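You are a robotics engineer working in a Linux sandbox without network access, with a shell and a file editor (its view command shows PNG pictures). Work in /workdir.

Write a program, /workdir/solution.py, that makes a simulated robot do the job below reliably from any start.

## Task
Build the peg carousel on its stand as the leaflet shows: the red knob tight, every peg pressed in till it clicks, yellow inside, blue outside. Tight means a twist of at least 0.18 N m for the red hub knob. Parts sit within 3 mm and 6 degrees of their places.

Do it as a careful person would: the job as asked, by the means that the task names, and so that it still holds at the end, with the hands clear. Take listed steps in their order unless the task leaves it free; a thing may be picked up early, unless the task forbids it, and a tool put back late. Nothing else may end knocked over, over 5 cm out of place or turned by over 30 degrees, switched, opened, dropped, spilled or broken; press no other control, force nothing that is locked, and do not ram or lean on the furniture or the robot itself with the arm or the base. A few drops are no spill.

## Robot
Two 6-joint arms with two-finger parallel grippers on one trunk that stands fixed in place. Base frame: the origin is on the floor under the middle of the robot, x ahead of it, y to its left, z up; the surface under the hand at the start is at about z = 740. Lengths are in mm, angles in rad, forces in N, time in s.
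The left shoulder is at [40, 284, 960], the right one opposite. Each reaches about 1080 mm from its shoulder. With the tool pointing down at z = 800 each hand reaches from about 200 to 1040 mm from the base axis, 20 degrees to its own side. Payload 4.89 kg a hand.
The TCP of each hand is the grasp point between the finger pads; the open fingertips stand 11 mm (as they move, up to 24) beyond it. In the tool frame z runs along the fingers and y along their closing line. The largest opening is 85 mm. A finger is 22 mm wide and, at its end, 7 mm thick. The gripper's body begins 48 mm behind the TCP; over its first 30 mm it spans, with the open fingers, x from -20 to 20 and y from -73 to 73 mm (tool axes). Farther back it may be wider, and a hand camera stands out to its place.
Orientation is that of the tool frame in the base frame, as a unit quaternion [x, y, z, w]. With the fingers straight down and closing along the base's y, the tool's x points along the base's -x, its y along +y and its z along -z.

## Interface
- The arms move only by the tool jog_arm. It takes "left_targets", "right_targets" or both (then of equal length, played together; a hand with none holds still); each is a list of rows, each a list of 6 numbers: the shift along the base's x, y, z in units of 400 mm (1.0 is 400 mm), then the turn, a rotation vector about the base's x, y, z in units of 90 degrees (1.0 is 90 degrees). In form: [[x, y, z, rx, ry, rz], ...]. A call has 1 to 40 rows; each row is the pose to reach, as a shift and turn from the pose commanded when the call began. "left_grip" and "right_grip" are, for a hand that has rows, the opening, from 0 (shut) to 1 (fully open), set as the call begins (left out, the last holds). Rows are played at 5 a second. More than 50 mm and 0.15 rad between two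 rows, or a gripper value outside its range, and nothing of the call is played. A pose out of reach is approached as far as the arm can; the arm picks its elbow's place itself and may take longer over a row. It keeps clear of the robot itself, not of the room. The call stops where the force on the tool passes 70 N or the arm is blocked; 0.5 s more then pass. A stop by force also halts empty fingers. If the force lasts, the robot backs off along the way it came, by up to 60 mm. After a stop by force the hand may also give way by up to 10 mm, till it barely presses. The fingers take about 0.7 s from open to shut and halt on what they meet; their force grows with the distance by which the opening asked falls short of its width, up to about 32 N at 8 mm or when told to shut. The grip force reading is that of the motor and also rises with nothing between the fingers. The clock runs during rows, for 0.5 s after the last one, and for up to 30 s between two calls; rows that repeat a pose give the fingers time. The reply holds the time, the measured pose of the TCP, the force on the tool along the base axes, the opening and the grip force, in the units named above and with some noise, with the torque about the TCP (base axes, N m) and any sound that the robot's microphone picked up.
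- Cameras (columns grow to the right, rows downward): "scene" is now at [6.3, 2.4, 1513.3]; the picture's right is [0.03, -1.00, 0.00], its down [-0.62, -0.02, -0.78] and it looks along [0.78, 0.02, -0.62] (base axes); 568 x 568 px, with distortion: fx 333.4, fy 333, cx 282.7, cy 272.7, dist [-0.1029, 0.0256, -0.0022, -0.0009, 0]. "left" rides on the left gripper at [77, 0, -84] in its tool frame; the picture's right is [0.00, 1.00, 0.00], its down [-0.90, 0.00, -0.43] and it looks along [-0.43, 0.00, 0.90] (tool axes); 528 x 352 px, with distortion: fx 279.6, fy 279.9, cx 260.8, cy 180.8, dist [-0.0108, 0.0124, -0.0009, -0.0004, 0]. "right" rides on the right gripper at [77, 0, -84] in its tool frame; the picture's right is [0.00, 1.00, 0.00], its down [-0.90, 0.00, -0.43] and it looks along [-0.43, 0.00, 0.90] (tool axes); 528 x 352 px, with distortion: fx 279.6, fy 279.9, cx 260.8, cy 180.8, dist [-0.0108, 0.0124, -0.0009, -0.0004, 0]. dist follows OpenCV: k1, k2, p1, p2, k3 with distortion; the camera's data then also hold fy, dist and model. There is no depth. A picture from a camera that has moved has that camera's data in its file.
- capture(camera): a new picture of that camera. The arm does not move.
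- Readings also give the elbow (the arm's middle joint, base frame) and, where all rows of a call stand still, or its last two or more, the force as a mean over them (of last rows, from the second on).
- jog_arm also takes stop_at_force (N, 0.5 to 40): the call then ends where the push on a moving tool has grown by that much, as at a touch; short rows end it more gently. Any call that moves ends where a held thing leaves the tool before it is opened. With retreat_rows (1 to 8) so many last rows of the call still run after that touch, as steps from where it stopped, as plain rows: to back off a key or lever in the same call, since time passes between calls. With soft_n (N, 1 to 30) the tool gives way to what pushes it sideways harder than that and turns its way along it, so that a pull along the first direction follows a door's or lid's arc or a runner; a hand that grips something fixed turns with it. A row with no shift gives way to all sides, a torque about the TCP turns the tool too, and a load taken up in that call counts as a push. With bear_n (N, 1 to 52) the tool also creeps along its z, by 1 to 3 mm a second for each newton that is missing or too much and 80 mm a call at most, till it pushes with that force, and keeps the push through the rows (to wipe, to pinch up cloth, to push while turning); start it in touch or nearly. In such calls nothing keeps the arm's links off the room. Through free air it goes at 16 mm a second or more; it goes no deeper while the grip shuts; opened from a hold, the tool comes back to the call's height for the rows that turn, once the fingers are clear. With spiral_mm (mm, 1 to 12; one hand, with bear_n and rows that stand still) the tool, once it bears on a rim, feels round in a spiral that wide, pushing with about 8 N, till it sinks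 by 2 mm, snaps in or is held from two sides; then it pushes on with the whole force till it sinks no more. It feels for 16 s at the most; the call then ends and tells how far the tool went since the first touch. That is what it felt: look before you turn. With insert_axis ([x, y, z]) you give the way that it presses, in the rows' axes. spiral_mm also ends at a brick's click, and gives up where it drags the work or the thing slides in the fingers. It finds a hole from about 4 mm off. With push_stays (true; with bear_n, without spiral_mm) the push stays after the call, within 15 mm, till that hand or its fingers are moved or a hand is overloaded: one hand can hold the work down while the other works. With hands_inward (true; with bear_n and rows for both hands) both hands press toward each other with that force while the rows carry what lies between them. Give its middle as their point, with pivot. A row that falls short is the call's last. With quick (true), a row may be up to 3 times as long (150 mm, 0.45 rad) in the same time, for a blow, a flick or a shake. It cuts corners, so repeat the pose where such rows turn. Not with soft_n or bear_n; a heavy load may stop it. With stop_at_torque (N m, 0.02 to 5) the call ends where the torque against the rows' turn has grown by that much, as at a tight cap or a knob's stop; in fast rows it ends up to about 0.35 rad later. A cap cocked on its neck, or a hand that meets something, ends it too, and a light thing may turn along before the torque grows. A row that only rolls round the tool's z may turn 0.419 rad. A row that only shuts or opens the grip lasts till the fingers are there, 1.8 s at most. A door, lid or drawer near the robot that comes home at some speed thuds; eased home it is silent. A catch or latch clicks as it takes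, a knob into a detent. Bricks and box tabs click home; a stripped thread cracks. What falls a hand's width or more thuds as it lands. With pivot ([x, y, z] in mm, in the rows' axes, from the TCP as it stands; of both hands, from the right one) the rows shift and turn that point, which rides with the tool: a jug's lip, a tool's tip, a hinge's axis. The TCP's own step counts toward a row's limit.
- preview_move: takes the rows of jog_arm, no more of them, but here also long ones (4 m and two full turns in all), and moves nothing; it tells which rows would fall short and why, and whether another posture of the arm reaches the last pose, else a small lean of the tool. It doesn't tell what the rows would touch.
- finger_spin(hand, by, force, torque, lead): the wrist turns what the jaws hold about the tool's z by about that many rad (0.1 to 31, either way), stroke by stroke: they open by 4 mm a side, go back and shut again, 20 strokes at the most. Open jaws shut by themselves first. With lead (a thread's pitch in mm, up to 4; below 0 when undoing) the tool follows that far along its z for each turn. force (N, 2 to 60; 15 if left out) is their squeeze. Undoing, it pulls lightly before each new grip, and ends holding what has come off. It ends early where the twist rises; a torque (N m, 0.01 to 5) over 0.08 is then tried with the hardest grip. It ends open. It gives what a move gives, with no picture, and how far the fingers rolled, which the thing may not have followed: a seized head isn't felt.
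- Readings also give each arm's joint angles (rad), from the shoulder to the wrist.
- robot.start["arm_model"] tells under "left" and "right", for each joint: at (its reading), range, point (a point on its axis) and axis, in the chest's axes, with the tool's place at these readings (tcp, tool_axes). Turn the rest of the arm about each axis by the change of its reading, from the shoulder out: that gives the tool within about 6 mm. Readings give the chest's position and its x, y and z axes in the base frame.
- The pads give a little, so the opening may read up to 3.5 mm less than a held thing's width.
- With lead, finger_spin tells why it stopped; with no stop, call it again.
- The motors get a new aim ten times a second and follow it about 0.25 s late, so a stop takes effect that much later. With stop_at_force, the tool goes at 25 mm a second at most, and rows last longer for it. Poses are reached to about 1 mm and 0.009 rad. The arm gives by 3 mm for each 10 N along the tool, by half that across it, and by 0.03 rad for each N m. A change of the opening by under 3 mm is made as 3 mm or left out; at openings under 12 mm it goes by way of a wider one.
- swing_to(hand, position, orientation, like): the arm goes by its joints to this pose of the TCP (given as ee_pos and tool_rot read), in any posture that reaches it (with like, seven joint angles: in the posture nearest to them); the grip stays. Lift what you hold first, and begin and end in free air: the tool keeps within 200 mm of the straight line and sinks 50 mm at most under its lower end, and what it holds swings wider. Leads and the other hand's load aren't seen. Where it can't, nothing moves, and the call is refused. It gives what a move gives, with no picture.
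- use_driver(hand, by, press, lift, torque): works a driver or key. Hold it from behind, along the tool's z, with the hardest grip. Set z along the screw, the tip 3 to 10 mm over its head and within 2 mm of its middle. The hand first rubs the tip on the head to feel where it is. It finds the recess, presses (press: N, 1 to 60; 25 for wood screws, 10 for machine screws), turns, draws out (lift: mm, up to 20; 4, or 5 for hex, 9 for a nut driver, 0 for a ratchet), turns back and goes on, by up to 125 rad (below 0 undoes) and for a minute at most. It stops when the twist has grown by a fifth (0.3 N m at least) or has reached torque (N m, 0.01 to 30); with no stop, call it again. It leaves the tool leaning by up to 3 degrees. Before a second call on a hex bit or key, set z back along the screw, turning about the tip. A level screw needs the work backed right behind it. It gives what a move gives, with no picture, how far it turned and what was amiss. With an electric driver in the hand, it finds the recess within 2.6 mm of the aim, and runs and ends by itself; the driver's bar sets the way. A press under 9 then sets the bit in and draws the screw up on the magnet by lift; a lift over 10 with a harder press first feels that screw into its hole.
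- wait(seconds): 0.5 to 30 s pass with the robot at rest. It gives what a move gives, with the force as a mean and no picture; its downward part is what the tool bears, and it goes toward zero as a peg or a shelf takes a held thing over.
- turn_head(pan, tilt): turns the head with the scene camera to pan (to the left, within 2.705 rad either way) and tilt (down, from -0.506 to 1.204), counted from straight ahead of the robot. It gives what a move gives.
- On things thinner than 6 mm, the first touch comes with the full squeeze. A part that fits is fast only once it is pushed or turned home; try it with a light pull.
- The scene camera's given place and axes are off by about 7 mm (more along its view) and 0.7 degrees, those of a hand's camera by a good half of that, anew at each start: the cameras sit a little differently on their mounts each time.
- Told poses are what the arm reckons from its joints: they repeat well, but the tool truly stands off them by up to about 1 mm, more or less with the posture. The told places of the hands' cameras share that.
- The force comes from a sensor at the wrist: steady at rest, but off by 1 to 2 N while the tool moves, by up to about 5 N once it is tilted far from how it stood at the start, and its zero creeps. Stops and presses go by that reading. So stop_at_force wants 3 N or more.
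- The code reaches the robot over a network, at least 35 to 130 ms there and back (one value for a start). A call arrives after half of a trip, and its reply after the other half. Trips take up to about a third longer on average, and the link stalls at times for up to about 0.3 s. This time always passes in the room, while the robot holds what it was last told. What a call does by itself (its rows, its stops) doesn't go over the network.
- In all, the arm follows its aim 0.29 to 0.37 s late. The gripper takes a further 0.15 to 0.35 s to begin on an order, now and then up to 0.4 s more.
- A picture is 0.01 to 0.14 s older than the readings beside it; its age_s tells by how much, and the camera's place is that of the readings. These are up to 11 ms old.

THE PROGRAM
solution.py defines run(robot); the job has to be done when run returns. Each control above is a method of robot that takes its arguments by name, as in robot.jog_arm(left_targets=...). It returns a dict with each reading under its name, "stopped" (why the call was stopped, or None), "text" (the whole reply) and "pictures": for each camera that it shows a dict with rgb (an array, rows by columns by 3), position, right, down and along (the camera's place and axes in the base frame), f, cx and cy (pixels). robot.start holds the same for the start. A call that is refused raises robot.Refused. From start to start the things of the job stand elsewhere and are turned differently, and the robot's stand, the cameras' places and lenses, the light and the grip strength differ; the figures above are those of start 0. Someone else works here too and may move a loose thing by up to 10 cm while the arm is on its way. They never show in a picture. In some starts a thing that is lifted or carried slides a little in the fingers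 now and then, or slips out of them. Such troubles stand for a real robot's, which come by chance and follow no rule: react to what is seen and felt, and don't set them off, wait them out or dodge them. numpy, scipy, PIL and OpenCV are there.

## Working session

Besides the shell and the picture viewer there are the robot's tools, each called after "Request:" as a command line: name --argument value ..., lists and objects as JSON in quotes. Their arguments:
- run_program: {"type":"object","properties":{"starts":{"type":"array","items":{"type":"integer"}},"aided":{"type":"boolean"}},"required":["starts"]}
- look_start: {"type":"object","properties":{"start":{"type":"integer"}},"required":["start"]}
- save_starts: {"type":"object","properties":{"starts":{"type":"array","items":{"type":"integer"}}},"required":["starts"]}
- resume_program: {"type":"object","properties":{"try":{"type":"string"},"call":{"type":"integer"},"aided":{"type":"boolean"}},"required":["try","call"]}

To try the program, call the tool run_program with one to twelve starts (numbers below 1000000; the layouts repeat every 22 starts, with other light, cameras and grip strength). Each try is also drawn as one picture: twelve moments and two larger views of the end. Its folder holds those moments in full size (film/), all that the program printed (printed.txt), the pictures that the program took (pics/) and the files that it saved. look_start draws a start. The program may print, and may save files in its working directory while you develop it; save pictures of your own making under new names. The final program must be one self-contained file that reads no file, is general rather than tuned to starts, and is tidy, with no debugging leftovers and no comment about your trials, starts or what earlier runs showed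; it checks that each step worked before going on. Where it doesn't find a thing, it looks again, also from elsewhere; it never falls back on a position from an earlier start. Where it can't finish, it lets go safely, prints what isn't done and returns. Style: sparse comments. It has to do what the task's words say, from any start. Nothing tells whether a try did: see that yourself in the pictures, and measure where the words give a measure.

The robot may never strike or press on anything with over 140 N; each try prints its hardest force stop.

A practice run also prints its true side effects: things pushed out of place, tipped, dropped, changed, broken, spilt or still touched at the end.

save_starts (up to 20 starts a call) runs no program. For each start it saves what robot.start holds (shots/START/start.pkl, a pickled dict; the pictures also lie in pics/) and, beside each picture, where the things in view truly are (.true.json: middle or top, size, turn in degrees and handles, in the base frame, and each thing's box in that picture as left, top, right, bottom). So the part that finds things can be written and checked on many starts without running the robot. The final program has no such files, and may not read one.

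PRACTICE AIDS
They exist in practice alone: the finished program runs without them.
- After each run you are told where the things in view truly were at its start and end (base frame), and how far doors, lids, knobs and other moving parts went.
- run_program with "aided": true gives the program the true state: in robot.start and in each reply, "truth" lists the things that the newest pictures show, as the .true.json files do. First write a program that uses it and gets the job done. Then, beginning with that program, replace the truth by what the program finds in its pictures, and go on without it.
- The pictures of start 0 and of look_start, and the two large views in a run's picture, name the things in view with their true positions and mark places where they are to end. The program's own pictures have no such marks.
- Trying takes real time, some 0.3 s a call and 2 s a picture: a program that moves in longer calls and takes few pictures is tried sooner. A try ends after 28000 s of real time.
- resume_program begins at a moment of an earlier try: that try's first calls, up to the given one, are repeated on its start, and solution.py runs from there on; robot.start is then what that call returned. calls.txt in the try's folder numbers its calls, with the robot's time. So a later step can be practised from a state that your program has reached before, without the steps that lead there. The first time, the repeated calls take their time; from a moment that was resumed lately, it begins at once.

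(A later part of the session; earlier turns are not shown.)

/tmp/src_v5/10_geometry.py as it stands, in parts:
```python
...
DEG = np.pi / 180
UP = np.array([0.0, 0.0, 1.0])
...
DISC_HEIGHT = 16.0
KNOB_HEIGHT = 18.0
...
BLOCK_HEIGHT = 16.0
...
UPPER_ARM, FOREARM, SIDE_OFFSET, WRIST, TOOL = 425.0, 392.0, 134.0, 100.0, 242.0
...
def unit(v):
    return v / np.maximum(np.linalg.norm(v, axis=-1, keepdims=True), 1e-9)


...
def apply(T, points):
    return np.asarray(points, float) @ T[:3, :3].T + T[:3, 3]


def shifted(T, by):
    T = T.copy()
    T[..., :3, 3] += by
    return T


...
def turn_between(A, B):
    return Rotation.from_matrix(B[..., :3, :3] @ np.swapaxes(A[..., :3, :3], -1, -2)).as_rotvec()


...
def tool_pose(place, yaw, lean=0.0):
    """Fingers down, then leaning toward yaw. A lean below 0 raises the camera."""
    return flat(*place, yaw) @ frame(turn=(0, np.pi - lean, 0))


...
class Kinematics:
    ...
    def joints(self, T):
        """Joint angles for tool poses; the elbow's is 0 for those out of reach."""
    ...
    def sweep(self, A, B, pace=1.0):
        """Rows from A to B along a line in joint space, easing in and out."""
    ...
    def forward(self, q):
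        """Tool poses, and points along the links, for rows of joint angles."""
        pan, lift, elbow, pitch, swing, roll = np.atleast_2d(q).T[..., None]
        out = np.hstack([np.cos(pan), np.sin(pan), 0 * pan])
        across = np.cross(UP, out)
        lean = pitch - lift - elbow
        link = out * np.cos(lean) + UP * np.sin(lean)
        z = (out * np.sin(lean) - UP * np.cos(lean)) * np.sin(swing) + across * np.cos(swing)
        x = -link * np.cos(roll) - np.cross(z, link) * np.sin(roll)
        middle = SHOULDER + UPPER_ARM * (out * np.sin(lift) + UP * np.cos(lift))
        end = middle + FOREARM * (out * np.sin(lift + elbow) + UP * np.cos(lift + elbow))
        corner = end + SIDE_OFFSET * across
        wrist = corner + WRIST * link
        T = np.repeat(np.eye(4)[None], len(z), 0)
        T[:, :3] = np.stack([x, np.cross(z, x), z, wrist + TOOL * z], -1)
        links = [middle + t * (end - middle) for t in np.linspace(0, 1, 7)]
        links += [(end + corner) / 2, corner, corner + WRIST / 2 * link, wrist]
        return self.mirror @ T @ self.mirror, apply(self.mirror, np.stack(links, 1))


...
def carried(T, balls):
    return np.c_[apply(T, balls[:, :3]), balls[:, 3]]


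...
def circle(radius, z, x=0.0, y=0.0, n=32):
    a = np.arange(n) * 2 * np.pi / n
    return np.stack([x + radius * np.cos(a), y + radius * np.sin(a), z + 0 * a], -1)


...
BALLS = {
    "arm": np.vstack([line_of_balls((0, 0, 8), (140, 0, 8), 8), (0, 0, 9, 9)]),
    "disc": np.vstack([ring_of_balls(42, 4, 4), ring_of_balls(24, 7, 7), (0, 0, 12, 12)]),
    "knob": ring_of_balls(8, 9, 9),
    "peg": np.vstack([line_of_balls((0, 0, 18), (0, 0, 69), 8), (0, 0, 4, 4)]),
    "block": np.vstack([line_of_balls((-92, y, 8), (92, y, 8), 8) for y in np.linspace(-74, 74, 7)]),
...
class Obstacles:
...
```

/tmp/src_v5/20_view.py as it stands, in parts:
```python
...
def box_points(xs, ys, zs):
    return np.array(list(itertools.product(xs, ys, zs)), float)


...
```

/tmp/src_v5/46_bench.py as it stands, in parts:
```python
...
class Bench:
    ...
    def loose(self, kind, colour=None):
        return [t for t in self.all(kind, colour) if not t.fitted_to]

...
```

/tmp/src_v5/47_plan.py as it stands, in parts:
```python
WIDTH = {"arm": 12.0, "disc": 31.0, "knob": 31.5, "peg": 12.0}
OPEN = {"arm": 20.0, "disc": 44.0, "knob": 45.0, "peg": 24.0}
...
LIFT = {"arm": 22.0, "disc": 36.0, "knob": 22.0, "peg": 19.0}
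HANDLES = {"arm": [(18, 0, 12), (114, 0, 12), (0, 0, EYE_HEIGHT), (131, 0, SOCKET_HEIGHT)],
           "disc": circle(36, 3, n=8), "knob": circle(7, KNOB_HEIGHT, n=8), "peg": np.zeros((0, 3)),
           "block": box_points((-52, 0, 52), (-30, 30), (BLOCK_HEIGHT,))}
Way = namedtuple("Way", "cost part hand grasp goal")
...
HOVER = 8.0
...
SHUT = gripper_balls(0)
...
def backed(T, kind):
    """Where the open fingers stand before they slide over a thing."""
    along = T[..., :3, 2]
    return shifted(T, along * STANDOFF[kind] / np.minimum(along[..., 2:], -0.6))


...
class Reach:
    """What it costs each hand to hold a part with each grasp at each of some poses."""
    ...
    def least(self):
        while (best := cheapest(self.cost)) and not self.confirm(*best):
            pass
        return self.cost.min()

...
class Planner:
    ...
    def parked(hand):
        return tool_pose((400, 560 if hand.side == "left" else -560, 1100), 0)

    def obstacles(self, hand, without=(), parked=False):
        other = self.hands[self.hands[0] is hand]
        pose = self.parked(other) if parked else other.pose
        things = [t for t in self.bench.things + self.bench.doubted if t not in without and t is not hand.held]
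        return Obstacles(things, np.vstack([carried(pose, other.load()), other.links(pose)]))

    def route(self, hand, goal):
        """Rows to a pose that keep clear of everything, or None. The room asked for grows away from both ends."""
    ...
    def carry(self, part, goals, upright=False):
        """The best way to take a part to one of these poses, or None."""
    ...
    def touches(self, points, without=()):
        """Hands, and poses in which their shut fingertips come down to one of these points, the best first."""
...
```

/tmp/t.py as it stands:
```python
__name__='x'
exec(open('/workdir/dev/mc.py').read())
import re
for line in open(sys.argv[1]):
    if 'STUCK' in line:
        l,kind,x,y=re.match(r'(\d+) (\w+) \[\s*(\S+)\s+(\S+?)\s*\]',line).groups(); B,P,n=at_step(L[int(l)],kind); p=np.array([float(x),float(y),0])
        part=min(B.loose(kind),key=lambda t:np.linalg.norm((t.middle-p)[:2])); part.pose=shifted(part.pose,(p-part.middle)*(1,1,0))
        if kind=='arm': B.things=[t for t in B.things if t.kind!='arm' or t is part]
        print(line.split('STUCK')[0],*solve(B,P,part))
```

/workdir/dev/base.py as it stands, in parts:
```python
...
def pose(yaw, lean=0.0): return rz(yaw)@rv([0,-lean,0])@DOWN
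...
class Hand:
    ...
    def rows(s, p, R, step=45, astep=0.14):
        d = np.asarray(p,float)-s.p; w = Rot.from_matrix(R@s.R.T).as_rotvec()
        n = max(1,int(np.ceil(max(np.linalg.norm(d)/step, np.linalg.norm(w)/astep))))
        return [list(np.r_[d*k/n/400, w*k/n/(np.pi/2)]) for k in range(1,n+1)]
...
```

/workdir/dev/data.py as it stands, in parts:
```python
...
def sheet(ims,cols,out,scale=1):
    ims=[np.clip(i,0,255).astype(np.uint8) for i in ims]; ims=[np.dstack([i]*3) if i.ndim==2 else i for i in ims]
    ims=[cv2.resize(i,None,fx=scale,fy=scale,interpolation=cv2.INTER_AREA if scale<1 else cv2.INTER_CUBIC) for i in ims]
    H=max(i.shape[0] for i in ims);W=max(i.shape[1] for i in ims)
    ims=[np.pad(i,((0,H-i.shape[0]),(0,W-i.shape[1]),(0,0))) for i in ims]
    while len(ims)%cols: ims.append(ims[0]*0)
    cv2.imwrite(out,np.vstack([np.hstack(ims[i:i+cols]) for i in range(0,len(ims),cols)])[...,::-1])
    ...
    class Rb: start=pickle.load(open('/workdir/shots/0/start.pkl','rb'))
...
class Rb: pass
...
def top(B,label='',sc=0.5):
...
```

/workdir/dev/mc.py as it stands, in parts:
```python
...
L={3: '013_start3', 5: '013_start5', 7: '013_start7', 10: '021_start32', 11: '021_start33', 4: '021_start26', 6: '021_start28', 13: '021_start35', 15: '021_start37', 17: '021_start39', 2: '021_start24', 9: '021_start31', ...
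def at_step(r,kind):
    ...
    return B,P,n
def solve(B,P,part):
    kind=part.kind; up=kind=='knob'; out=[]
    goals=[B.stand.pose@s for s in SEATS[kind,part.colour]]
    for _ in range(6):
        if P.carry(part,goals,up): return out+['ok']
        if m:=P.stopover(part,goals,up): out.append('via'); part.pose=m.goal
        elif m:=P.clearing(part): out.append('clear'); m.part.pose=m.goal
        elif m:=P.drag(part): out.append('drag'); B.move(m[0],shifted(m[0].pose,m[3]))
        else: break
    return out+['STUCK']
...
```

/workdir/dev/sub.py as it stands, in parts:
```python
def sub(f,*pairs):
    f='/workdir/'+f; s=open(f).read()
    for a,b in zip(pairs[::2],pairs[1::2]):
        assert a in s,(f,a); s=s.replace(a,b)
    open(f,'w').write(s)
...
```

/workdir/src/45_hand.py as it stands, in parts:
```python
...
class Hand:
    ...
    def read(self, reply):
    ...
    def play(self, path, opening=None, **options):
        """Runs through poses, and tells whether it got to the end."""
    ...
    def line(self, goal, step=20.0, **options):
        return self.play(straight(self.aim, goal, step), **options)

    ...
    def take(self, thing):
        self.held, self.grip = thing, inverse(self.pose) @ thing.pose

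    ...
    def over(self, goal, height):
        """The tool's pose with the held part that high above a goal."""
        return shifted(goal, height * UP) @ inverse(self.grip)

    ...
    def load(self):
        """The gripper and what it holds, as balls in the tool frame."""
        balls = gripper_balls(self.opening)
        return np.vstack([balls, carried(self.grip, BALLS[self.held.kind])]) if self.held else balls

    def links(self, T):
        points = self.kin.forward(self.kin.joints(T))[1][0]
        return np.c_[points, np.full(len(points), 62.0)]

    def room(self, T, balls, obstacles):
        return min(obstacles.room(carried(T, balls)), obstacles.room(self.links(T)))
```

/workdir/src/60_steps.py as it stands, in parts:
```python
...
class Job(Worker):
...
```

View /tmp/a.png

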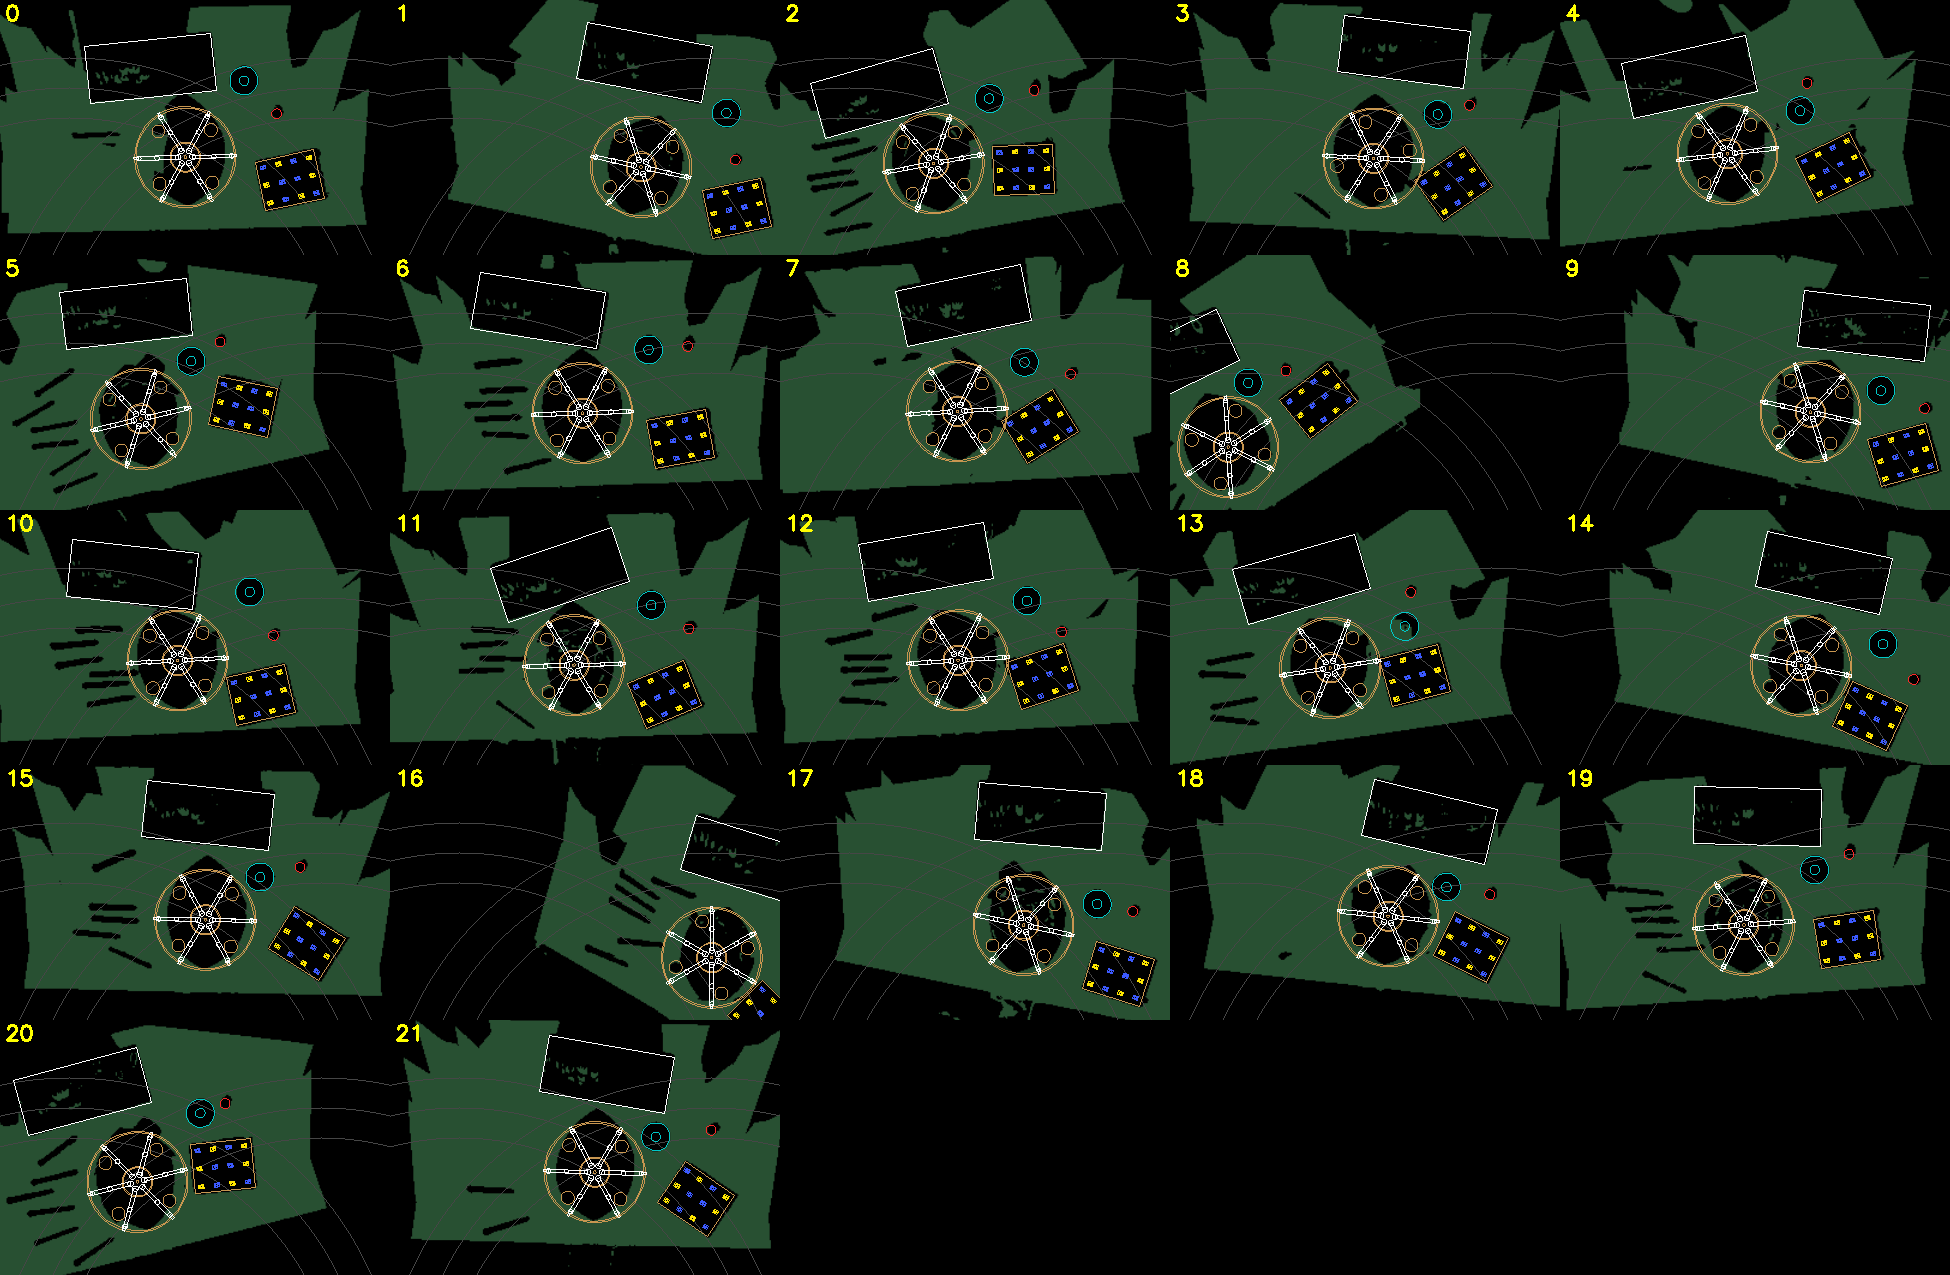

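```bash
cd /workdir; cat > dev/stretch.py <<'E'
def run(robot):
    j=Job(robot); h=j.hands[1]
    def show(tag):
        r=robot.wait(seconds=0.5); h.read(r)
        print(tag,'aim',h.aim[:3,3].round(1),'pos',h.pose[:3,3],'turn',(turn_between(h.aim,h.pose)/DEG).round(1),'q',r['right_joint angles'],'model',h.kin.joints(h.pose).round(3))
    a=-0.35
    def at(r,z=1000,lean=30): return tool_pose((60+r*np.cos(a),-420+r*np.sin(a),z),a,lean*DEG)
    h.play(h.kin.sweep(h.aim,at(900,900)))
    h.line(at(990,860))
    for r in (1010,1018,1022,1026,1030,1034):
        T=at(r,860); rows=np.r_[(T[:3,3]-h.aim[:3,3])/400,turn_between(h.aim,T)/(np.pi/2)]
        print(r,'model elbow %.3f'%h.kin.joints(T)[2],robot.preview_move(right_targets=[rows.tolist()])['text'][:300])
        rr=robot.jog_arm(right_targets=[rows.tolist()]); h.aim=T; print('  stopped',rr['stopped'],[l for l in rr['text'].split('\n') if l and not l.startswith(('t:','left','right_','chest','head'))])
        show(r)
E
dev/mk.sh dev/stretch.py; grep -n "SHOULDER\|0.25" src/10_geometry.py | head
```

```text
1874 solution.py
40:SHOULDER = np.array([60.0, -420.0, 960.0])
42:JOINT_LOW = np.array([-1.6, -1.2, 0.25, -0.9, 0.3, -2.99])
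116:        self.shoulder = apply(self.mirror, SHOULDER)
122:        w = T[..., :3, 3] - TOOL * z - SHOULDER
166:        middle = SHOULDER + UPPER_ARM * (out * np.sin(lift) + UP * np.cos(lift))
```

Request:
run_program --starts '[20]' --aided true

```text
start 20: the program ran to its end; ended at 19 s after 20 calls; force stops 0; side effects: none; picture: runs/029_start20/film.png
truly, at the start (base frame, mm): carousel arm middle [634.0, 462.0, 748.0], turned -70.0 degrees; carousel arm middle [582.0, 339.0, 748.0], turned -56.0 degrees; carousel arm middle [716.0, 479.0, 748.0], turned -82.0 degrees; carousel arm middle [765.0, 546.0, 748.0], turned -77.0 degrees; carousel arm middle [825.0, 470.0, 748.0], turned -75.0 degrees; carousel arm middle [913.0, 458.0, 748.0], turned -53.0 degrees; locking disc middle [1041.0, -16.0, 748.0], turned -70.0 degrees; red hub knob middle [1073.0, -98.0, 749.0], turned -52.0 degrees; yellow swivel peg middle [797.0, -19.0, 784.0], turned -84.0 degrees; yellow swivel peg middle [873.0, -167.0, 784.0], turned -84.0 degrees; yellow swivel peg middle [922.0, -58.0, 784.0], turned -84.0 degrees; yellow swivel peg middle [808.0, -122.0, 784.0], turned -84.0 degrees; yellow swivel peg middle [857.0, -12.0, 784.0], turned -84.0 degrees; yellow swivel peg middle [932.0, -161.0, 784.0], turned -84.0 degrees; blue swivel peg middle [862.0, -64.0, 784.0], turned -84.0 degrees; blue swivel peg middle [802.0, -70.0, 784.0], turned -84.0 degrees
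truly, at the end (base frame, mm): carousel arm middle [634.0, 462.0, 748.0], turned -70.0 degrees; carousel arm middle [582.0, 339.0, 748.0], turned -56.0 degrees; carousel arm middle [716.0, 479.0, 748.0], turned -82.0 degrees; carousel arm middle [765.0, 546.0, 748.0], turned -77.0 degrees; carousel arm middle [825.0, 470.0, 748.0], turned -75.0 degrees; carousel arm middle [913.0, 458.0, 748.0], turned -53.0 degrees; locking disc middle [1041.0, -16.0, 748.0], turned -70.0 degrees; red hub knob middle [1073.0, -98.0, 749.0], turned -52.0 degrees; yellow swivel peg middle [797.0, -19.0, 784.0], turned -84.0 degrees; yellow swivel peg middle [873.0, -167.0, 784.0], turned -84.0 degrees; yellow swivel peg middle [922.0, -58.0, 784.0], turned -84.0 degrees; yellow swivel peg middle [808.0, -122.0, 784.0], turned -84.0 degrees; yellow swivel peg middle [857.0, -12.0, 784.0], turned -84.0 degrees; yellow swivel peg middle [932.0, -161.0, 784.0], turned -84.0 degrees; blue swivel peg middle [862.0, -64.0, 784.0], turned -84.0 degrees; blue swivel peg middle [802.0, -70.0, 784.0], turned -84.0 degrees
1010 model elbow 0.473 every row is in reach
  stopped None ["right joints allow a turn about the tool's z of: [3.142, -2.793]"]
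1010 aim [1008.8 -766.3  860. ] pos [1008.5 -766.6  859.9] turn [ 0.  -0.  -0.1] q [-0.501, 1.267, 0.0, 0.476, 2.262, 1.494, -0.129] model [-0.502  1.267  0.476  2.262  1.495 -0.13 ]
1018 model elbow 0.380 every row is in reach
  stopped None ["right joints allow a turn about the tool's z of: [3.142, -2.793]"]
1018 aim [1016.3 -769.1  860. ] pos [1016.1 -769.   860.3] turn [ 0.  -0.  -0.1] q [-0.499, 1.312, 0.0, 0.382, 2.215, 1.496, -0.127] model [-0.5    1.312  0.383  2.214  1.496 -0.128]
1022 model elbow 0.323 every row is in reach
  stopped None ["right joints allow a turn about the tool's z of: [3.142, -2.793]"]
1022 aim [1020.  -770.4  860. ] pos [1019.9 -770.3  859.9] turn [ 0.  -0.  -0.1] q [-0.499, 1.339, 0.0, 0.328, 2.187, 1.496, -0.127] model [-0.499  1.34   0.327  2.186  1.497 -0.128]
1026 model elbow 0.254 every row is in reach
  stopped None ["right joints allow a turn about the tool's z of: [3.142, -2.793]"]
1026 aim [1023.8 -771.8  860. ] pos [1023.3 -771.8  859.9] turn [ 0.  -0.  -0.1] q [-0.499, 1.37, 0.0, 0.264, 2.154, 1.496, -0.126] model [-0.499  1.37   0.264  2.153  1.497 -0.127]
1030 model elbow 0.158 every row is in reach
  stopped None ["right joints allow a turn about the tool's z of: [3.142, -2.793]"]
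1030 aim [1027.6 -773.2  860. ] pos [1027.8 -773.6  860. ] turn [ 0.  -0.  -0.1] q [-0.497, 1.424, 0.0, 0.152, 2.094, 1.496, -0.126] model [-0.498  1.426  0.148  2.093  1.497 -0.127]
1034 model elbow 0.000 every row is in reach
  stopped None ["right joints allow a turn about the tool's z of: [3.142, -2.793]"]
1034 aim [1031.3 -774.6  860. ] pos [1030.2 -774.4  859.9] turn [ 0.  -0.1 -0.1] q [-0.497, 1.487, 0.0, 0.024, 2.032, 1.496, -0.126] model [-0.498  1.491  0.014  2.026  1.497 -0.126]
```

```bash
cd /workdir; cat > /tmp/o.py <<'E'
exec(open('/workdir/dev/data.py').read())
ims=[]
for s in sorted(map(int,[p.split('/')[-2] for p in glob.glob('/workdir/shots/*/start.pkl')])):
    d=pickle.load(open(f'/workdir/shots/{s}/start.pkl','rb')); p=d['pictures']['scene']; rb=Rb(); rb.start=d
    R=np.array([p['right'],p['down'],p['along']]); K=np.array([[p['f'],0,p['cx']],[0,p['fy'],p['cy']],[0,0,1]])
    for side in ('left','right'):
        h=Hand(rb,side); pts=h.links(h.pose)[:,:3]; end,corner,wrist=pts[6],pts[8],pts[10]
        link=unit(wrist-corner); ac=unit(corner-end); z=h.pose[:3,2]
        pts=np.vstack([pts[3:7],corner,wrist,corner-20*link,end-20*ac,wrist-20*z])
        c=(pts-p['position'])@R.T; px=cv2.projectPoints(c,np.zeros(3),np.zeros(3),K,np.array(p['dist'],float))[0][:,0]
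        m=px[4]
        if not (60<m[0]<508 and 60<m[1]<508): continue
        S=4; im=cv2.resize(np.array(p['rgb']),None,fx=S,fy=S,interpolation=cv2.INTER_CUBIC)
        for q,cc in zip(px,c):
            u=unit(np.cross(cc,(0,1,0))); v=unit(np.cross(cc,u)); a=np.linspace(0,6.283,40)[:,None]
            ring=cv2.projectPoints(cc+42*(u*np.cos(a)+v*np.sin(a)),np.zeros(3),np.zeros(3),K,np.array(p['dist'],float))[0][:,0]
            cv2.polylines(im,[np.int32((ring+.5)*S)],True,(255,0,255),1)
        im=np.pad(im,((240,240),(240,240),(0,0))); x,y=np.int32(m*S); ims.append(im[y:y+480,x:x+480])
print(len(ims)); sheet(ims[:6],3,'/tmp/a.png')
E
python3 /tmp/o.py
```

```text
39
```

View /tmp/a.png

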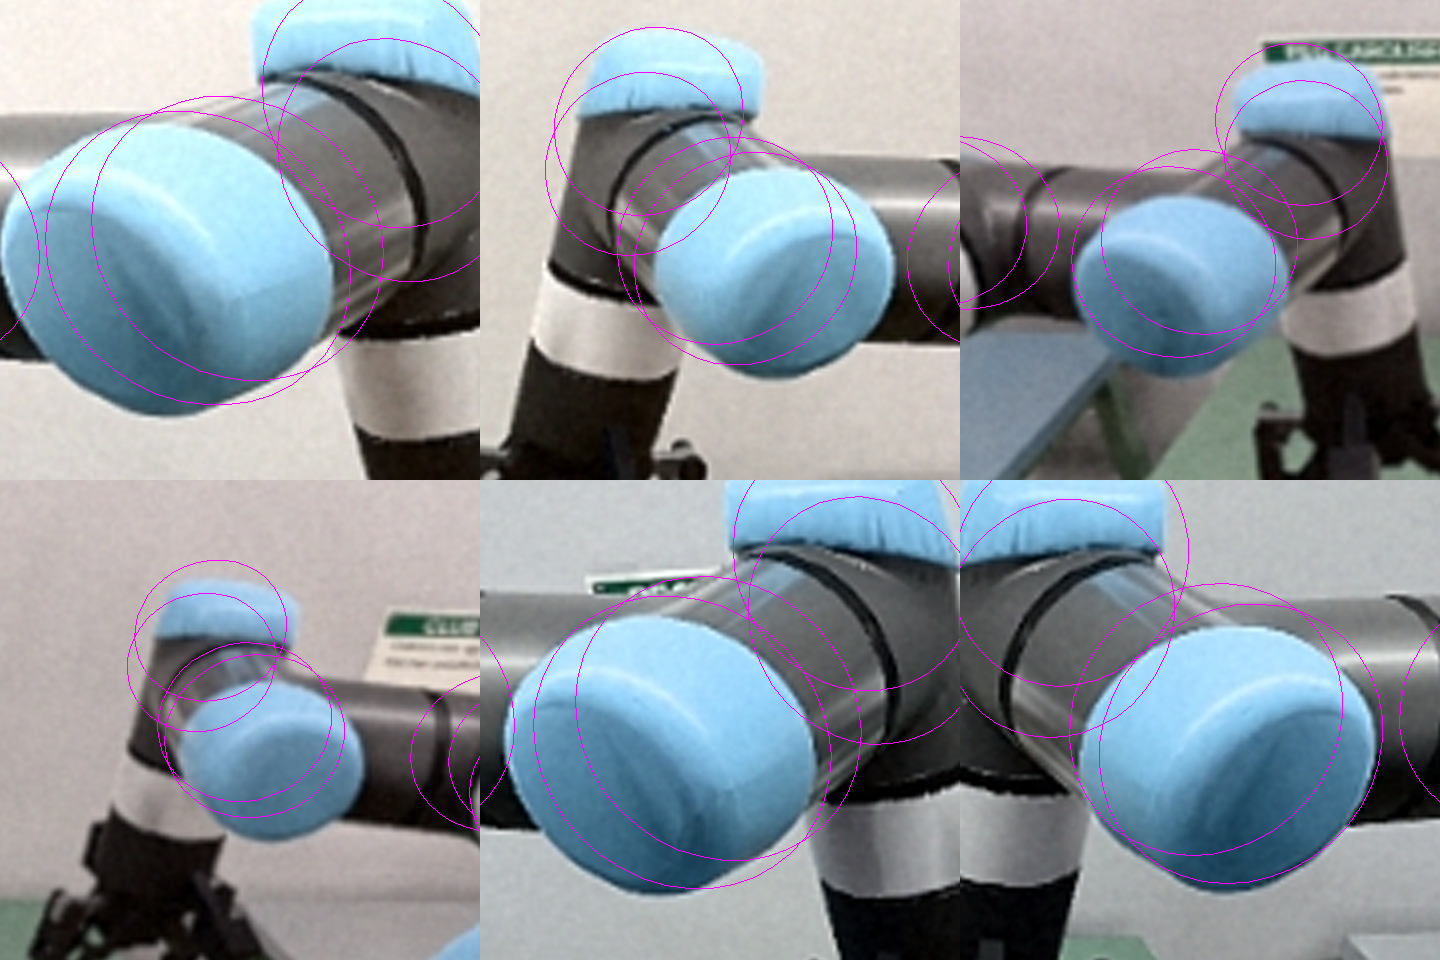

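```bash
cd /workdir; cat dev/sub.py; python3 - <<'E'
exec(open('/workdir/dev/sub.py').read())
sub('src/10_geometry.py',
"JOINT_LOW = np.array([-1.6, -1.2, 0.25, -0.9, 0.3, -2.99])","JOINT_LOW = np.array([-1.6, -1.2, 0.07, -0.9, 0.3, -2.99])",
'''        """Tool poses, and points along the links, for rows of joint angles."""''','''        """Tool poses, and the places of the four joints from the elbow on, for rows of joint angles."""''',
'''        links = [middle + t * (end - middle) for t in np.linspace(0, 1, 7)]
        links += [(end + corner) / 2, corner, corner + WRIST / 2 * link, wrist]
        return self.mirror @ T @ self.mirror, apply(self.mirror, np.stack(links, 1))
''','''        return self.mirror @ T @ self.mirror, apply(self.mirror, np.stack([middle, end, corner, wrist], 1))

    def links(self, T):
        """The arm from the elbow to the wrist, as balls."""
        elbow, end, corner, wrist = self.forward(self.joints(T))[1][0]
        tubes = [np.linspace(a, b, n) for a, b, n in ((elbow, end, 11), (end, corner, 4), (corner, wrist, 4))]
        caps = [a + 28 * unit(a - b) for a, b in ((end, corner), (corner, wrist), (wrist, T[:3, 3]))]
        return np.c_[np.vstack(tubes + caps), np.repeat((64, 45, 47), (4, 15, 3))]
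''')
sub('src/45_hand.py','''    def links(self, T):
        points = self.kin.forward(self.kin.joints(T))[1][0]
        return np.c_[points, np.full(len(points), 62.0)]

''','','obstacles.room(self.links(T))','obstacles.room(self.kin.links(T))')
sub('src/47_plan.py','other.links(pose)','other.kin.links(pose)')
E
grep -n "links" src/*; cat > dev/fmap.py <<'E'
# fmap.py kind layouts...: where a round part can be grasped (green), touched (yellow) or neither (red)
__name__='x'
exec(open('/workdir/dev/mc.py').read())
from multiprocessing import Pool
kind=sys.argv[1]
def one(l):
    B,P,n=at_step(L[l],kind); part=B.loose(kind)[0]; home=part.pose; sc=1.2; im=top(B,l,sc); c=part.middle
    for dx,dy in itertools.product(range(-105,106,15),repeat=2):
        if np.hypot(dx,dy)>108: continue
        part.pose=shifted(home,(dx,dy,0))
        if Obstacles([t for t in B.things if t is not part]).room(carried(part.pose,BALLS[kind]),5,-np.inf)<1: continue
        col=(0,255,0) if Reach(P,part,[part.pose]).least()<np.inf else (255,255,0) if any(True for _ in P.touches(apply(part.pose,HANDLES[kind]),[part])) else (255,0,0)
        p=part.middle; cv2.circle(im,(int((650-p[1])*sc),int((1350-p[0])*sc)),4,col,-1)
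    x,y=int((650-c[1])*sc),int((1350-c[0])*sc); im=np.ascontiguousarray(im[max(y-170,0):y+280,x-230:x+230]); cv2.putText(im,f'{l} {kind}',(5,20),0,0.7,(255,255,0),2); return im
sheet([one(int(a)) for a in sys.argv[2:]],4,f'/tmp/f_{kind}.png')
E
time (python3 dev/fmap.py disc 20 5 2 10 & python3 dev/fmap.py knob 20 5 4 13; wait); python3 -c "
import cv2,numpy as np
cv2.imwrite('/tmp/a.png',np.vstack([cv2.imread(f'/tmp/f_{k}.png') for k in ('disc','knob')]))"
```

```text
def sub(f,*pairs):
    f='/workdir/'+f; s=open(f).read()
    for a,b in zip(pairs[::2],pairs[1::2]):
        assert a in s,(f,a); s=s.replace(a,b)
    open(f,'w').write(s)
def between(f,a,b,new):
    f='/workdir/'+f; s=open(f).read(); i=s.index(a); j=s.index(b,i) if b else len(s); open(f,'w').write(s[:i]+new+s[j:])
src/10_geometry.py:174:    def links(self, T):
src/45_hand.py:92:        return min(obstacles.room(carried(T, balls)), obstacles.room(self.kin.links(T)))
src/47_plan.py:125:        return Obstacles(things, np.vstack([carried(pose, other.load()), other.kin.links(pose)]))
real	2m41.802s
user	4m18.467s
sys	0m0.372s
```

View /tmp/a.png

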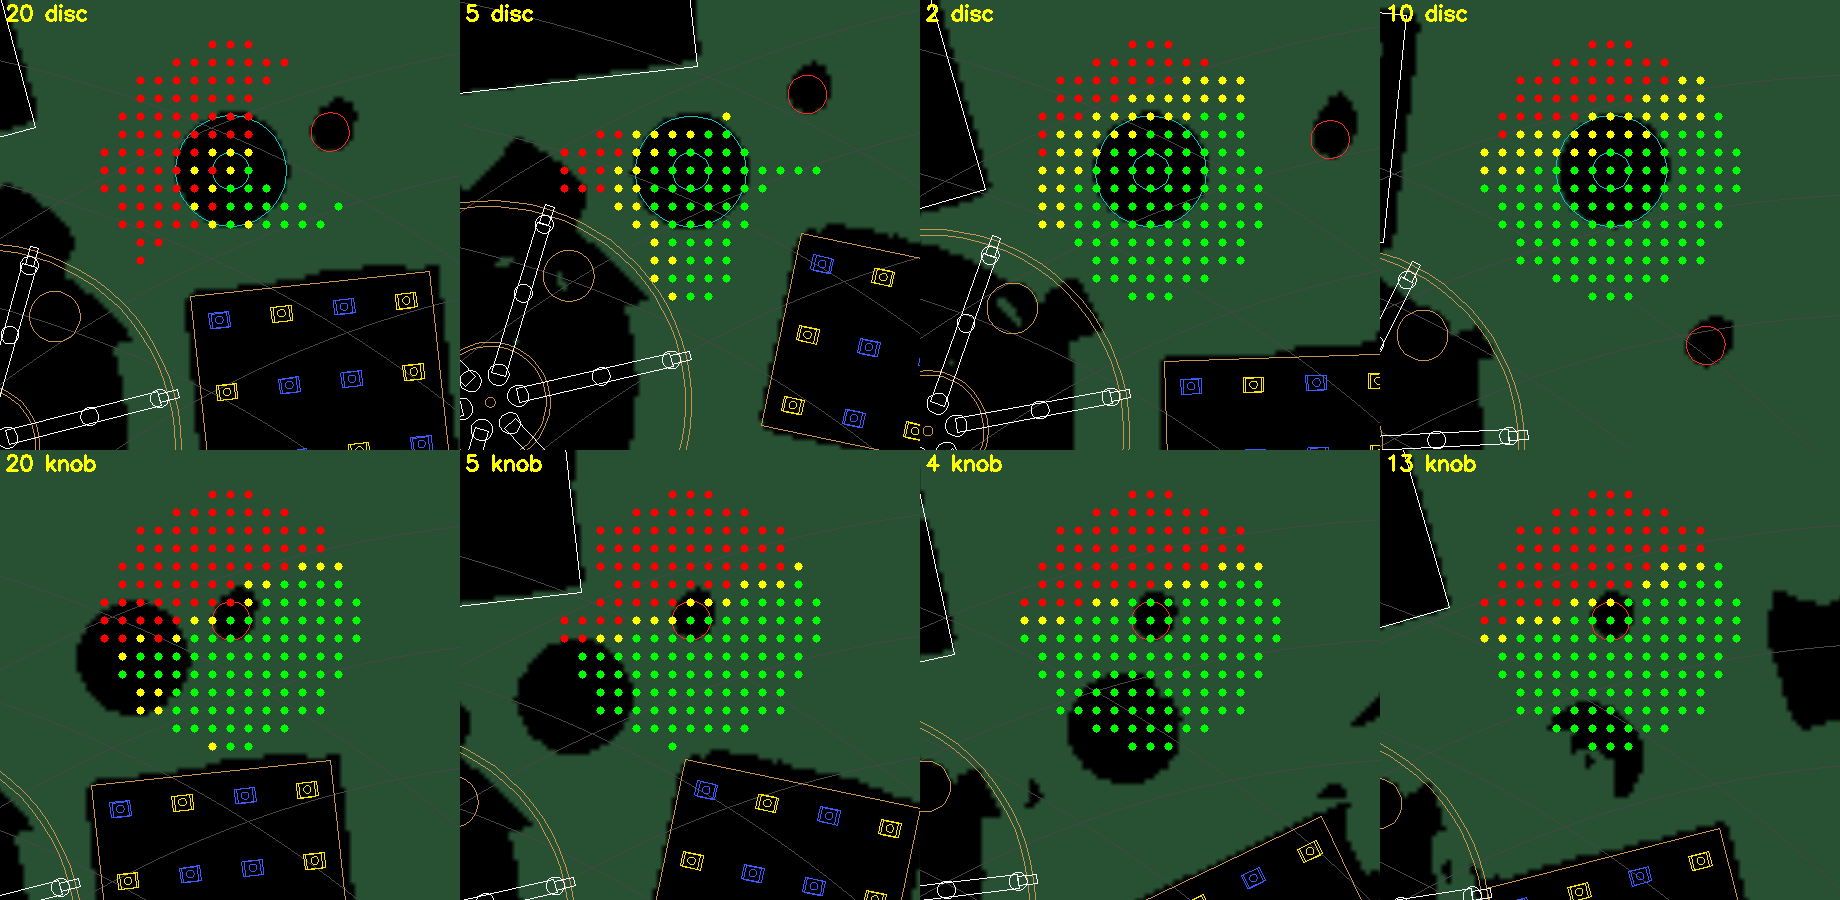

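```bash
cd /workdir; cat > dev/jit.py <<'E'
# jit.py layout kind n amount: jitter the part and solve
__name__='x'
exec(open('/workdir/dev/mc.py').read())
rng=np.random.default_rng(1)
for i in range(int(sys.argv[3])):
    B,P,n=at_step(L[int(sys.argv[1])],sys.argv[2]); part=B.loose(sys.argv[2])[0]; part.pose=shifted(part.pose,np.r_[rng.uniform(-1,1,2)*float(sys.argv[4])*(i>0),0])
    p=part.middle; t=time.time(); print(p[:2].round(),*solve(B,P,part),'%.0fs'%(time.time()-t),flush=True)
E
python3 - <<'E'
exec(open('/workdir/dev/sub.py').read())
sub('dev/mc.py',"out.append('drag'); B","out.append('drag-%s%s'%(m[0].kind,m[3][:2].round())); B")
E
python3 dev/jit.py 20 disc 8 4 & python3 dev/jit.py 20 knob 8 4 > /tmp/k.txt; wait; cat /tmp/k.txt
cat > /tmp/u.py <<'E'
__name__='x'
exec(open('/workdir/dev/mc.py').read())
B,P,n=at_step(L[20],'disc'); d=B.loose('disc')[0]
for h,T in P.touches(apply(d.pose,np.vstack([circle(40,3,n=16),circle(26,3,n=8),circle(9,16,n=4)])),[d]):
    z=T[:3,2]; print(h.side,(apply(T,(0,0,24))-d.middle).round(),'lean',round(np.arccos(-z[2])/DEG),'dir',round(np.arctan2(z[1],z[0])/DEG),'camup',T[2,0]>0,round(h.room(T,SHUT,P.obstacles(h,[d],True)),1))
E
python3 /tmp/u.py
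```

```text
[1040.  -16.] drag-disc[ -0. -20.] drag-disc[-10.  17.] ok 3s
[1038.  -13.] drag-disc[ -0. -20.] ok 2s
[1039.  -17.] ok 0s
[1043.  -17.] drag-disc[ -0. -20.] ok 2s
[1041.  -20.] drag-disc[ 10. -17.] ok 2s
[1042.  -16.] drag-disc[ -0. -20.] ok 1s
[1039.  -14.] drag-disc[ -0. -20.] drag-disc[-10.  17.] drag-disc[ -0. -20.] ok 5s
[1039.  -17.] drag-disc[ -0. -20.] ok 2s
[1073.  -99.] via ok 0s
[1070.  -95.] via ok 0s
[1071. -100.] via ok 0s
[1075. -100.] via ok 0s
[1073. -103.] via ok 0s
[1075.  -99.] via ok 0s
[1072.  -97.] via ok 0s
[1071.  -99.] via ok 0s
right [-22. -22.   0.] lean 30 dir 22 camup False 2.7
right [-13. -28.   1.] lean 35 dir 51 camup True 3.4
right [ 18. -34.   2.] lean 40 dir 35 camup True 3.6
right [-2.  6. 15.] lean 40 dir 38 camup True 2.6
right [ 6. -4. 15.] lean 40 dir 37 camup True 10.1
right [  1. -33.   2.] lean 40 dir 50 camup True 3.6
right [  1. -34.   3.] lean 45 dir 50 camup True 2.4
right [-4.  7. 16.] lean 45 dir 53 camup True 4.2
right [-16. -28.   3.] lean 45 dir 66 camup True 3.6
right [-16. -29.   3.] lean 50 dir 66 camup True 3.6
right [-17. -10.   3.] lean 50 dir 67 camup True 3.6
```

```bash
cd /workdir; python3 - <<'E'
exec(open('/workdir/dev/sub.py').read())
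sub('src/47_plan.py','''           "disc": circle(36, 3, n=8), "knob": circle(7, KNOB_HEIGHT, n=8), "peg": np.zeros((0, 3)),
           "block": box_points((-52, 0, 52), (-30, 30), (BLOCK_HEIGHT,))}''','''           "disc": np.vstack([circle(39, 3, n=16), circle(9, DISC_HEIGHT, n=6)]), "knob": circle(7, KNOB_HEIGHT, n=8),
           "peg": np.zeros((0, 3)), "block": box_points((-52, 0, 52), (-30, 30), (BLOCK_HEIGHT,))}''')
sub('dev/mc.py',"def solve(B,P,part):","""def ways(P,m):
    h=m.hand; out=''
    T=shifted(m.start,HOVER*UP) if len(m[3])==3 else backed(m.part.pose@m.grasp,m.part.kind); h.opening=0 if len(m[3])==3 else OPEN[m.part.kind]
    if P.route(h,T) is None: out+='!NOWAYIN'
    if len(m[3])==3: h.aim=h.pose=shifted(T,m.stroke); goal=P.parked(h)
    else:
        keep=m.part.pose; h.pose=keep@m.grasp; h.take(m.part); h.opening=WIDTH[m.part.kind]; h.aim=h.pose=shifted(h.pose,LIFT[m.part.kind]*UP); goal=h.over(m.goal,LIFT[m.part.kind])
    if P.route(h,goal) is None: out+='!NOWAYOUT'
    h.held=None; h.aim=h.pose=P.parked(h); return out
_r=np.random.default_rng(0)
def solve(B,P,part):""","if P.carry(part,goals,up): return out+['ok']","if m:=P.carry(part,goals,up): return out+['ok'+ways(P,m)]","out.append('via')","out.append('via'+ways(P,m))","m[3][:2].round()));","m[3][:2].round())+ways(P,m)); m[0].dragged+=m[3];","shifted(m[0].pose,m[3]))","shifted(m[0].pose,m[3]+np.r_[_r.normal(0,1.5,2),0]))")
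E
python3 dev/jit.py 20 disc 30 4 & (python3 dev/jit.py 20 knob 20 4; python3 dev/jit.py 5 knob 10 4; python3 dev/jit.py 5 disc 10 4) > /tmp/k.txt; wait; cut -d']' -f2- /tmp/k.txt | sed 's/ [0-9]*s$//' | uniq -c
```

```text
[1040.  -16.] drag-disc[ -0. -20.] drag-disc[-17.  10.] ok 5s
[1038.  -13.] drag-disc[ -0. -20.] ok 3s
[1039.  -17.] ok 0s
[1043.  -17.] drag-disc[ -0. -20.] ok 3s
[1041.  -20.] drag-disc[ 10. -17.] ok 3s
[1042.  -16.] drag-disc[ -0. -20.] ok 3s
[1039.  -14.] drag-disc[ 10. -17.] ok 3s
[1039.  -17.] drag-disc[ -0. -20.] ok 3s
[1038.  -17.] ok 0s
[1038.  -18.] ok 0s
[1042.  -18.] drag-disc[ -0. -20.] ok 3s
[1040.  -12.] drag-disc[ -0. -20.] ok 3s
[1044.  -15.] drag-disc[ -0. -20.] ok 3s
[1041.  -18.] drag-disc[ -0. -20.] drag-disc[-10.  17.] ok 5s
[1038.  -13.] drag-disc[ -0. -20.] ok 3s
[1041.  -19.] drag-disc[ 10. -17.] ok 3s
[1041.  -14.] drag-disc[ -0. -20.] drag-disc[-17. -10.] ok 5s
[1041.  -13.] drag-disc[ -0. -20.] ok 3s
[1037.  -16.] ok 0s
[1040.  -20.] drag-disc[ -0. -20.] ok 3s
[1042.  -13.] drag-disc[ -0. -20.] ok 3s
[1041.  -18.] drag-disc[ -0. -20.] drag-disc[-10.  17.] ok 5s
[1043.  -16.] drag-disc[ -0. -20.] ok 3s
[1041.  -14.] drag-disc[ -0. -20.] ok 3s
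[1038.  -14.] ok 0s
[1042.  -14.] drag-disc[ -0. -20.] ok 3s
[1038.  -14.] drag-disc[ -0. -20.] ok 3s
[1038.  -20.] ok 0s
[1043.  -13.] drag-disc[-10. -17.] drag-disc[-10. -17.] ok 6s
[1043.  -17.] drag-disc[ -0. -20.] ok 3s
     12  via ok
      1  drag-knob[-38. -65.] via ok
     17  via ok
     10  ok
```

```bash
cd /workdir; (cat /tmp/mc1.txt /tmp/mc2.txt; echo "5 disc [1020. 79.] STUCK") > /tmp/st.txt; python3 /tmp/t.py /tmp/st.txt & python3 dev/fmap.py disc 20 5 2 10; wait
```

```text
13 knob [1123. -165.] reach 1094 hub 411  STUCK
13 knob [1133. -169.] reach 1102 hub 420  STUCK
5 knob [1104.  -34.] reach 1113 hub 368  STUCK
2 knob [1102. -112.] reach 1086 hub 388  STUCK
13 knob [1130.  -79.] reach 1123 hub 363  STUCK
13 knob [1134. -222.] reach 1092 hub 460  STUCK
5 knob [1111. -129.] reach 1090 hub 436  STUCK
2 knob [1080. -101.] reach 1068 hub 363  drag-knob[-65. -37.] via ok
4 knob [1119. -233.] reach 1076 hub 431  drag-knob[-37.  65.] via ok
5 knob [1056.  -25.] reach 1071 hub 325  drag-knob[ -0. -75.] via ok
4 knob [1087. -108.] reach 1074 hub 321  STUCK
4 knob [1157. -124.] reach 1136 hub 386  STUCK
2 knob [1112. -195.] reach 1076 hub 452  drag-knob[-75.   0.] via ok
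19 knob [1127. -283.] reach 1075 hub 446  drag-knob[-40.   0.] via ok
5 knob [1102.  -64.] reach 1101 hub 385  STUCK
5 knob [1095.  -12.] reach 1113 hub 349  STUCK
5 knob [1099. -170.] reach 1069 hub 458  drag-knob[-65. -37.] via ok
13 knob [1170. -181.] reach 1135 hub 456  STUCK
13 knob [1106. -182.] reach 1073 hub 411  drag-knob[-65. -37.] via ok
5 knob [1112.  -44.] reach 1117 hub 380  STUCK
2 knob [1129. -247.] reach 1083 hub 503  drag-knob[-75.   0.] via ok
2 knob [1107. -130.] reach 1087 hub 403  STUCK
5 knob [1159. -102.] reach 1144 hub 453  STUCK
19 knob [1132. -258.] reach 1084 hub 432  STUCK
4 knob [1114. -152.] reach 1087 hub 370  STUCK
13 knob [1121. -196.] reach 1084 hub 431  drag-knob[-65. -37.] via ok
13 knob [1162. -195.] reach 1125 hub 460  STUCK
13 knob [1135. -110.] reach 1118 hub 384  STUCK
13 knob [1138. -158.] reach 1110 hub 418  STUCK
2 knob [1105. -131.] reach 1084 hub 402  STUCK
13 knob [1112.  -68.] reach 1109 hub 342  STUCK
13 knob [1128. -108.] reach 1113 hub 378  STUCK
4 knob [1130. -125.] reach 1110 hub 365  STUCK
13 knob [1131.  -69.] reach 1127 hub 359  STUCK
5 knob [1104. -107.] reach 1090 hub 415  STUCK
13 knob [1143. -170.] reach 1112 hub 429  STUCK
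5 knob [1120.  -16.] reach 1135 hub 372  STUCK
5 knob [1091. -121.] reach 1074 hub 416  STUCK
13 knob [1160. -190.] reach 1123 hub 455  STUCK
13 knob [1094.  -77.] reach 1090 hub 333  STUCK
5 knob [1101. -163.] reach 1073 hub 454  drag-knob[-65. -37.] via ok
2 knob [1128. -190.] reach 1092 hub 460  STUCK
13 knob [1127. -133.] reach 1105 hub 393  STUCK
4 knob [1149. -176.] reach 1116 hub 412  STUCK
19 knob [1151. -310.] reach 1096 hub 482  STUCK
4 knob [1124. -186.] reach 1089 hub 401  STUCK
5 knob [1121. -122.] reach 1103 hub 438  STUCK
4 knob [1072.  -98.] reach 1062 hub 303  via ok
13 knob [1084. -105.] reach 1072 hub 342  drag-knob[-35. -20.] via ok
13 knob [1127. -170.] reach 1096 hub 417  STUCK
5 disc [973.  77.] reach 975 hub 198  drag-disc[-38. -65.] ok
10 disc [1111. -127.] reach 1091 hub 321  drag-disc[-65. -37.] ok
9 arm [1075.   30.] reach 1087 hub 326  STUCK
5 disc [1026.   51.] reach 1034 hub 256  drag-disc[-35. -20.] ok
2 disc [1019.   41.] reach 1031 hub 233  drag-disc[-38. -65.] ok
5 disc [978.  95.] reach 974 hub 194  STUCK
5 disc [1006.   74.] reach 1008 hub 228  drag-disc[-35. -20.] drag-disc[-38. -65.] ok
10 disc [1142. -161.] reach 1113 hub 366  STUCK
5 disc [1008.   87.] reach 1004 hub 224  STUCK
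10 disc [1134. -186.] reach 1099 hub 375  drag-disc[-75.   0.] ok
5 disc [1020. 79.]  drag-disc[-10. -17.] drag-disc[-20. -35.] ok
```

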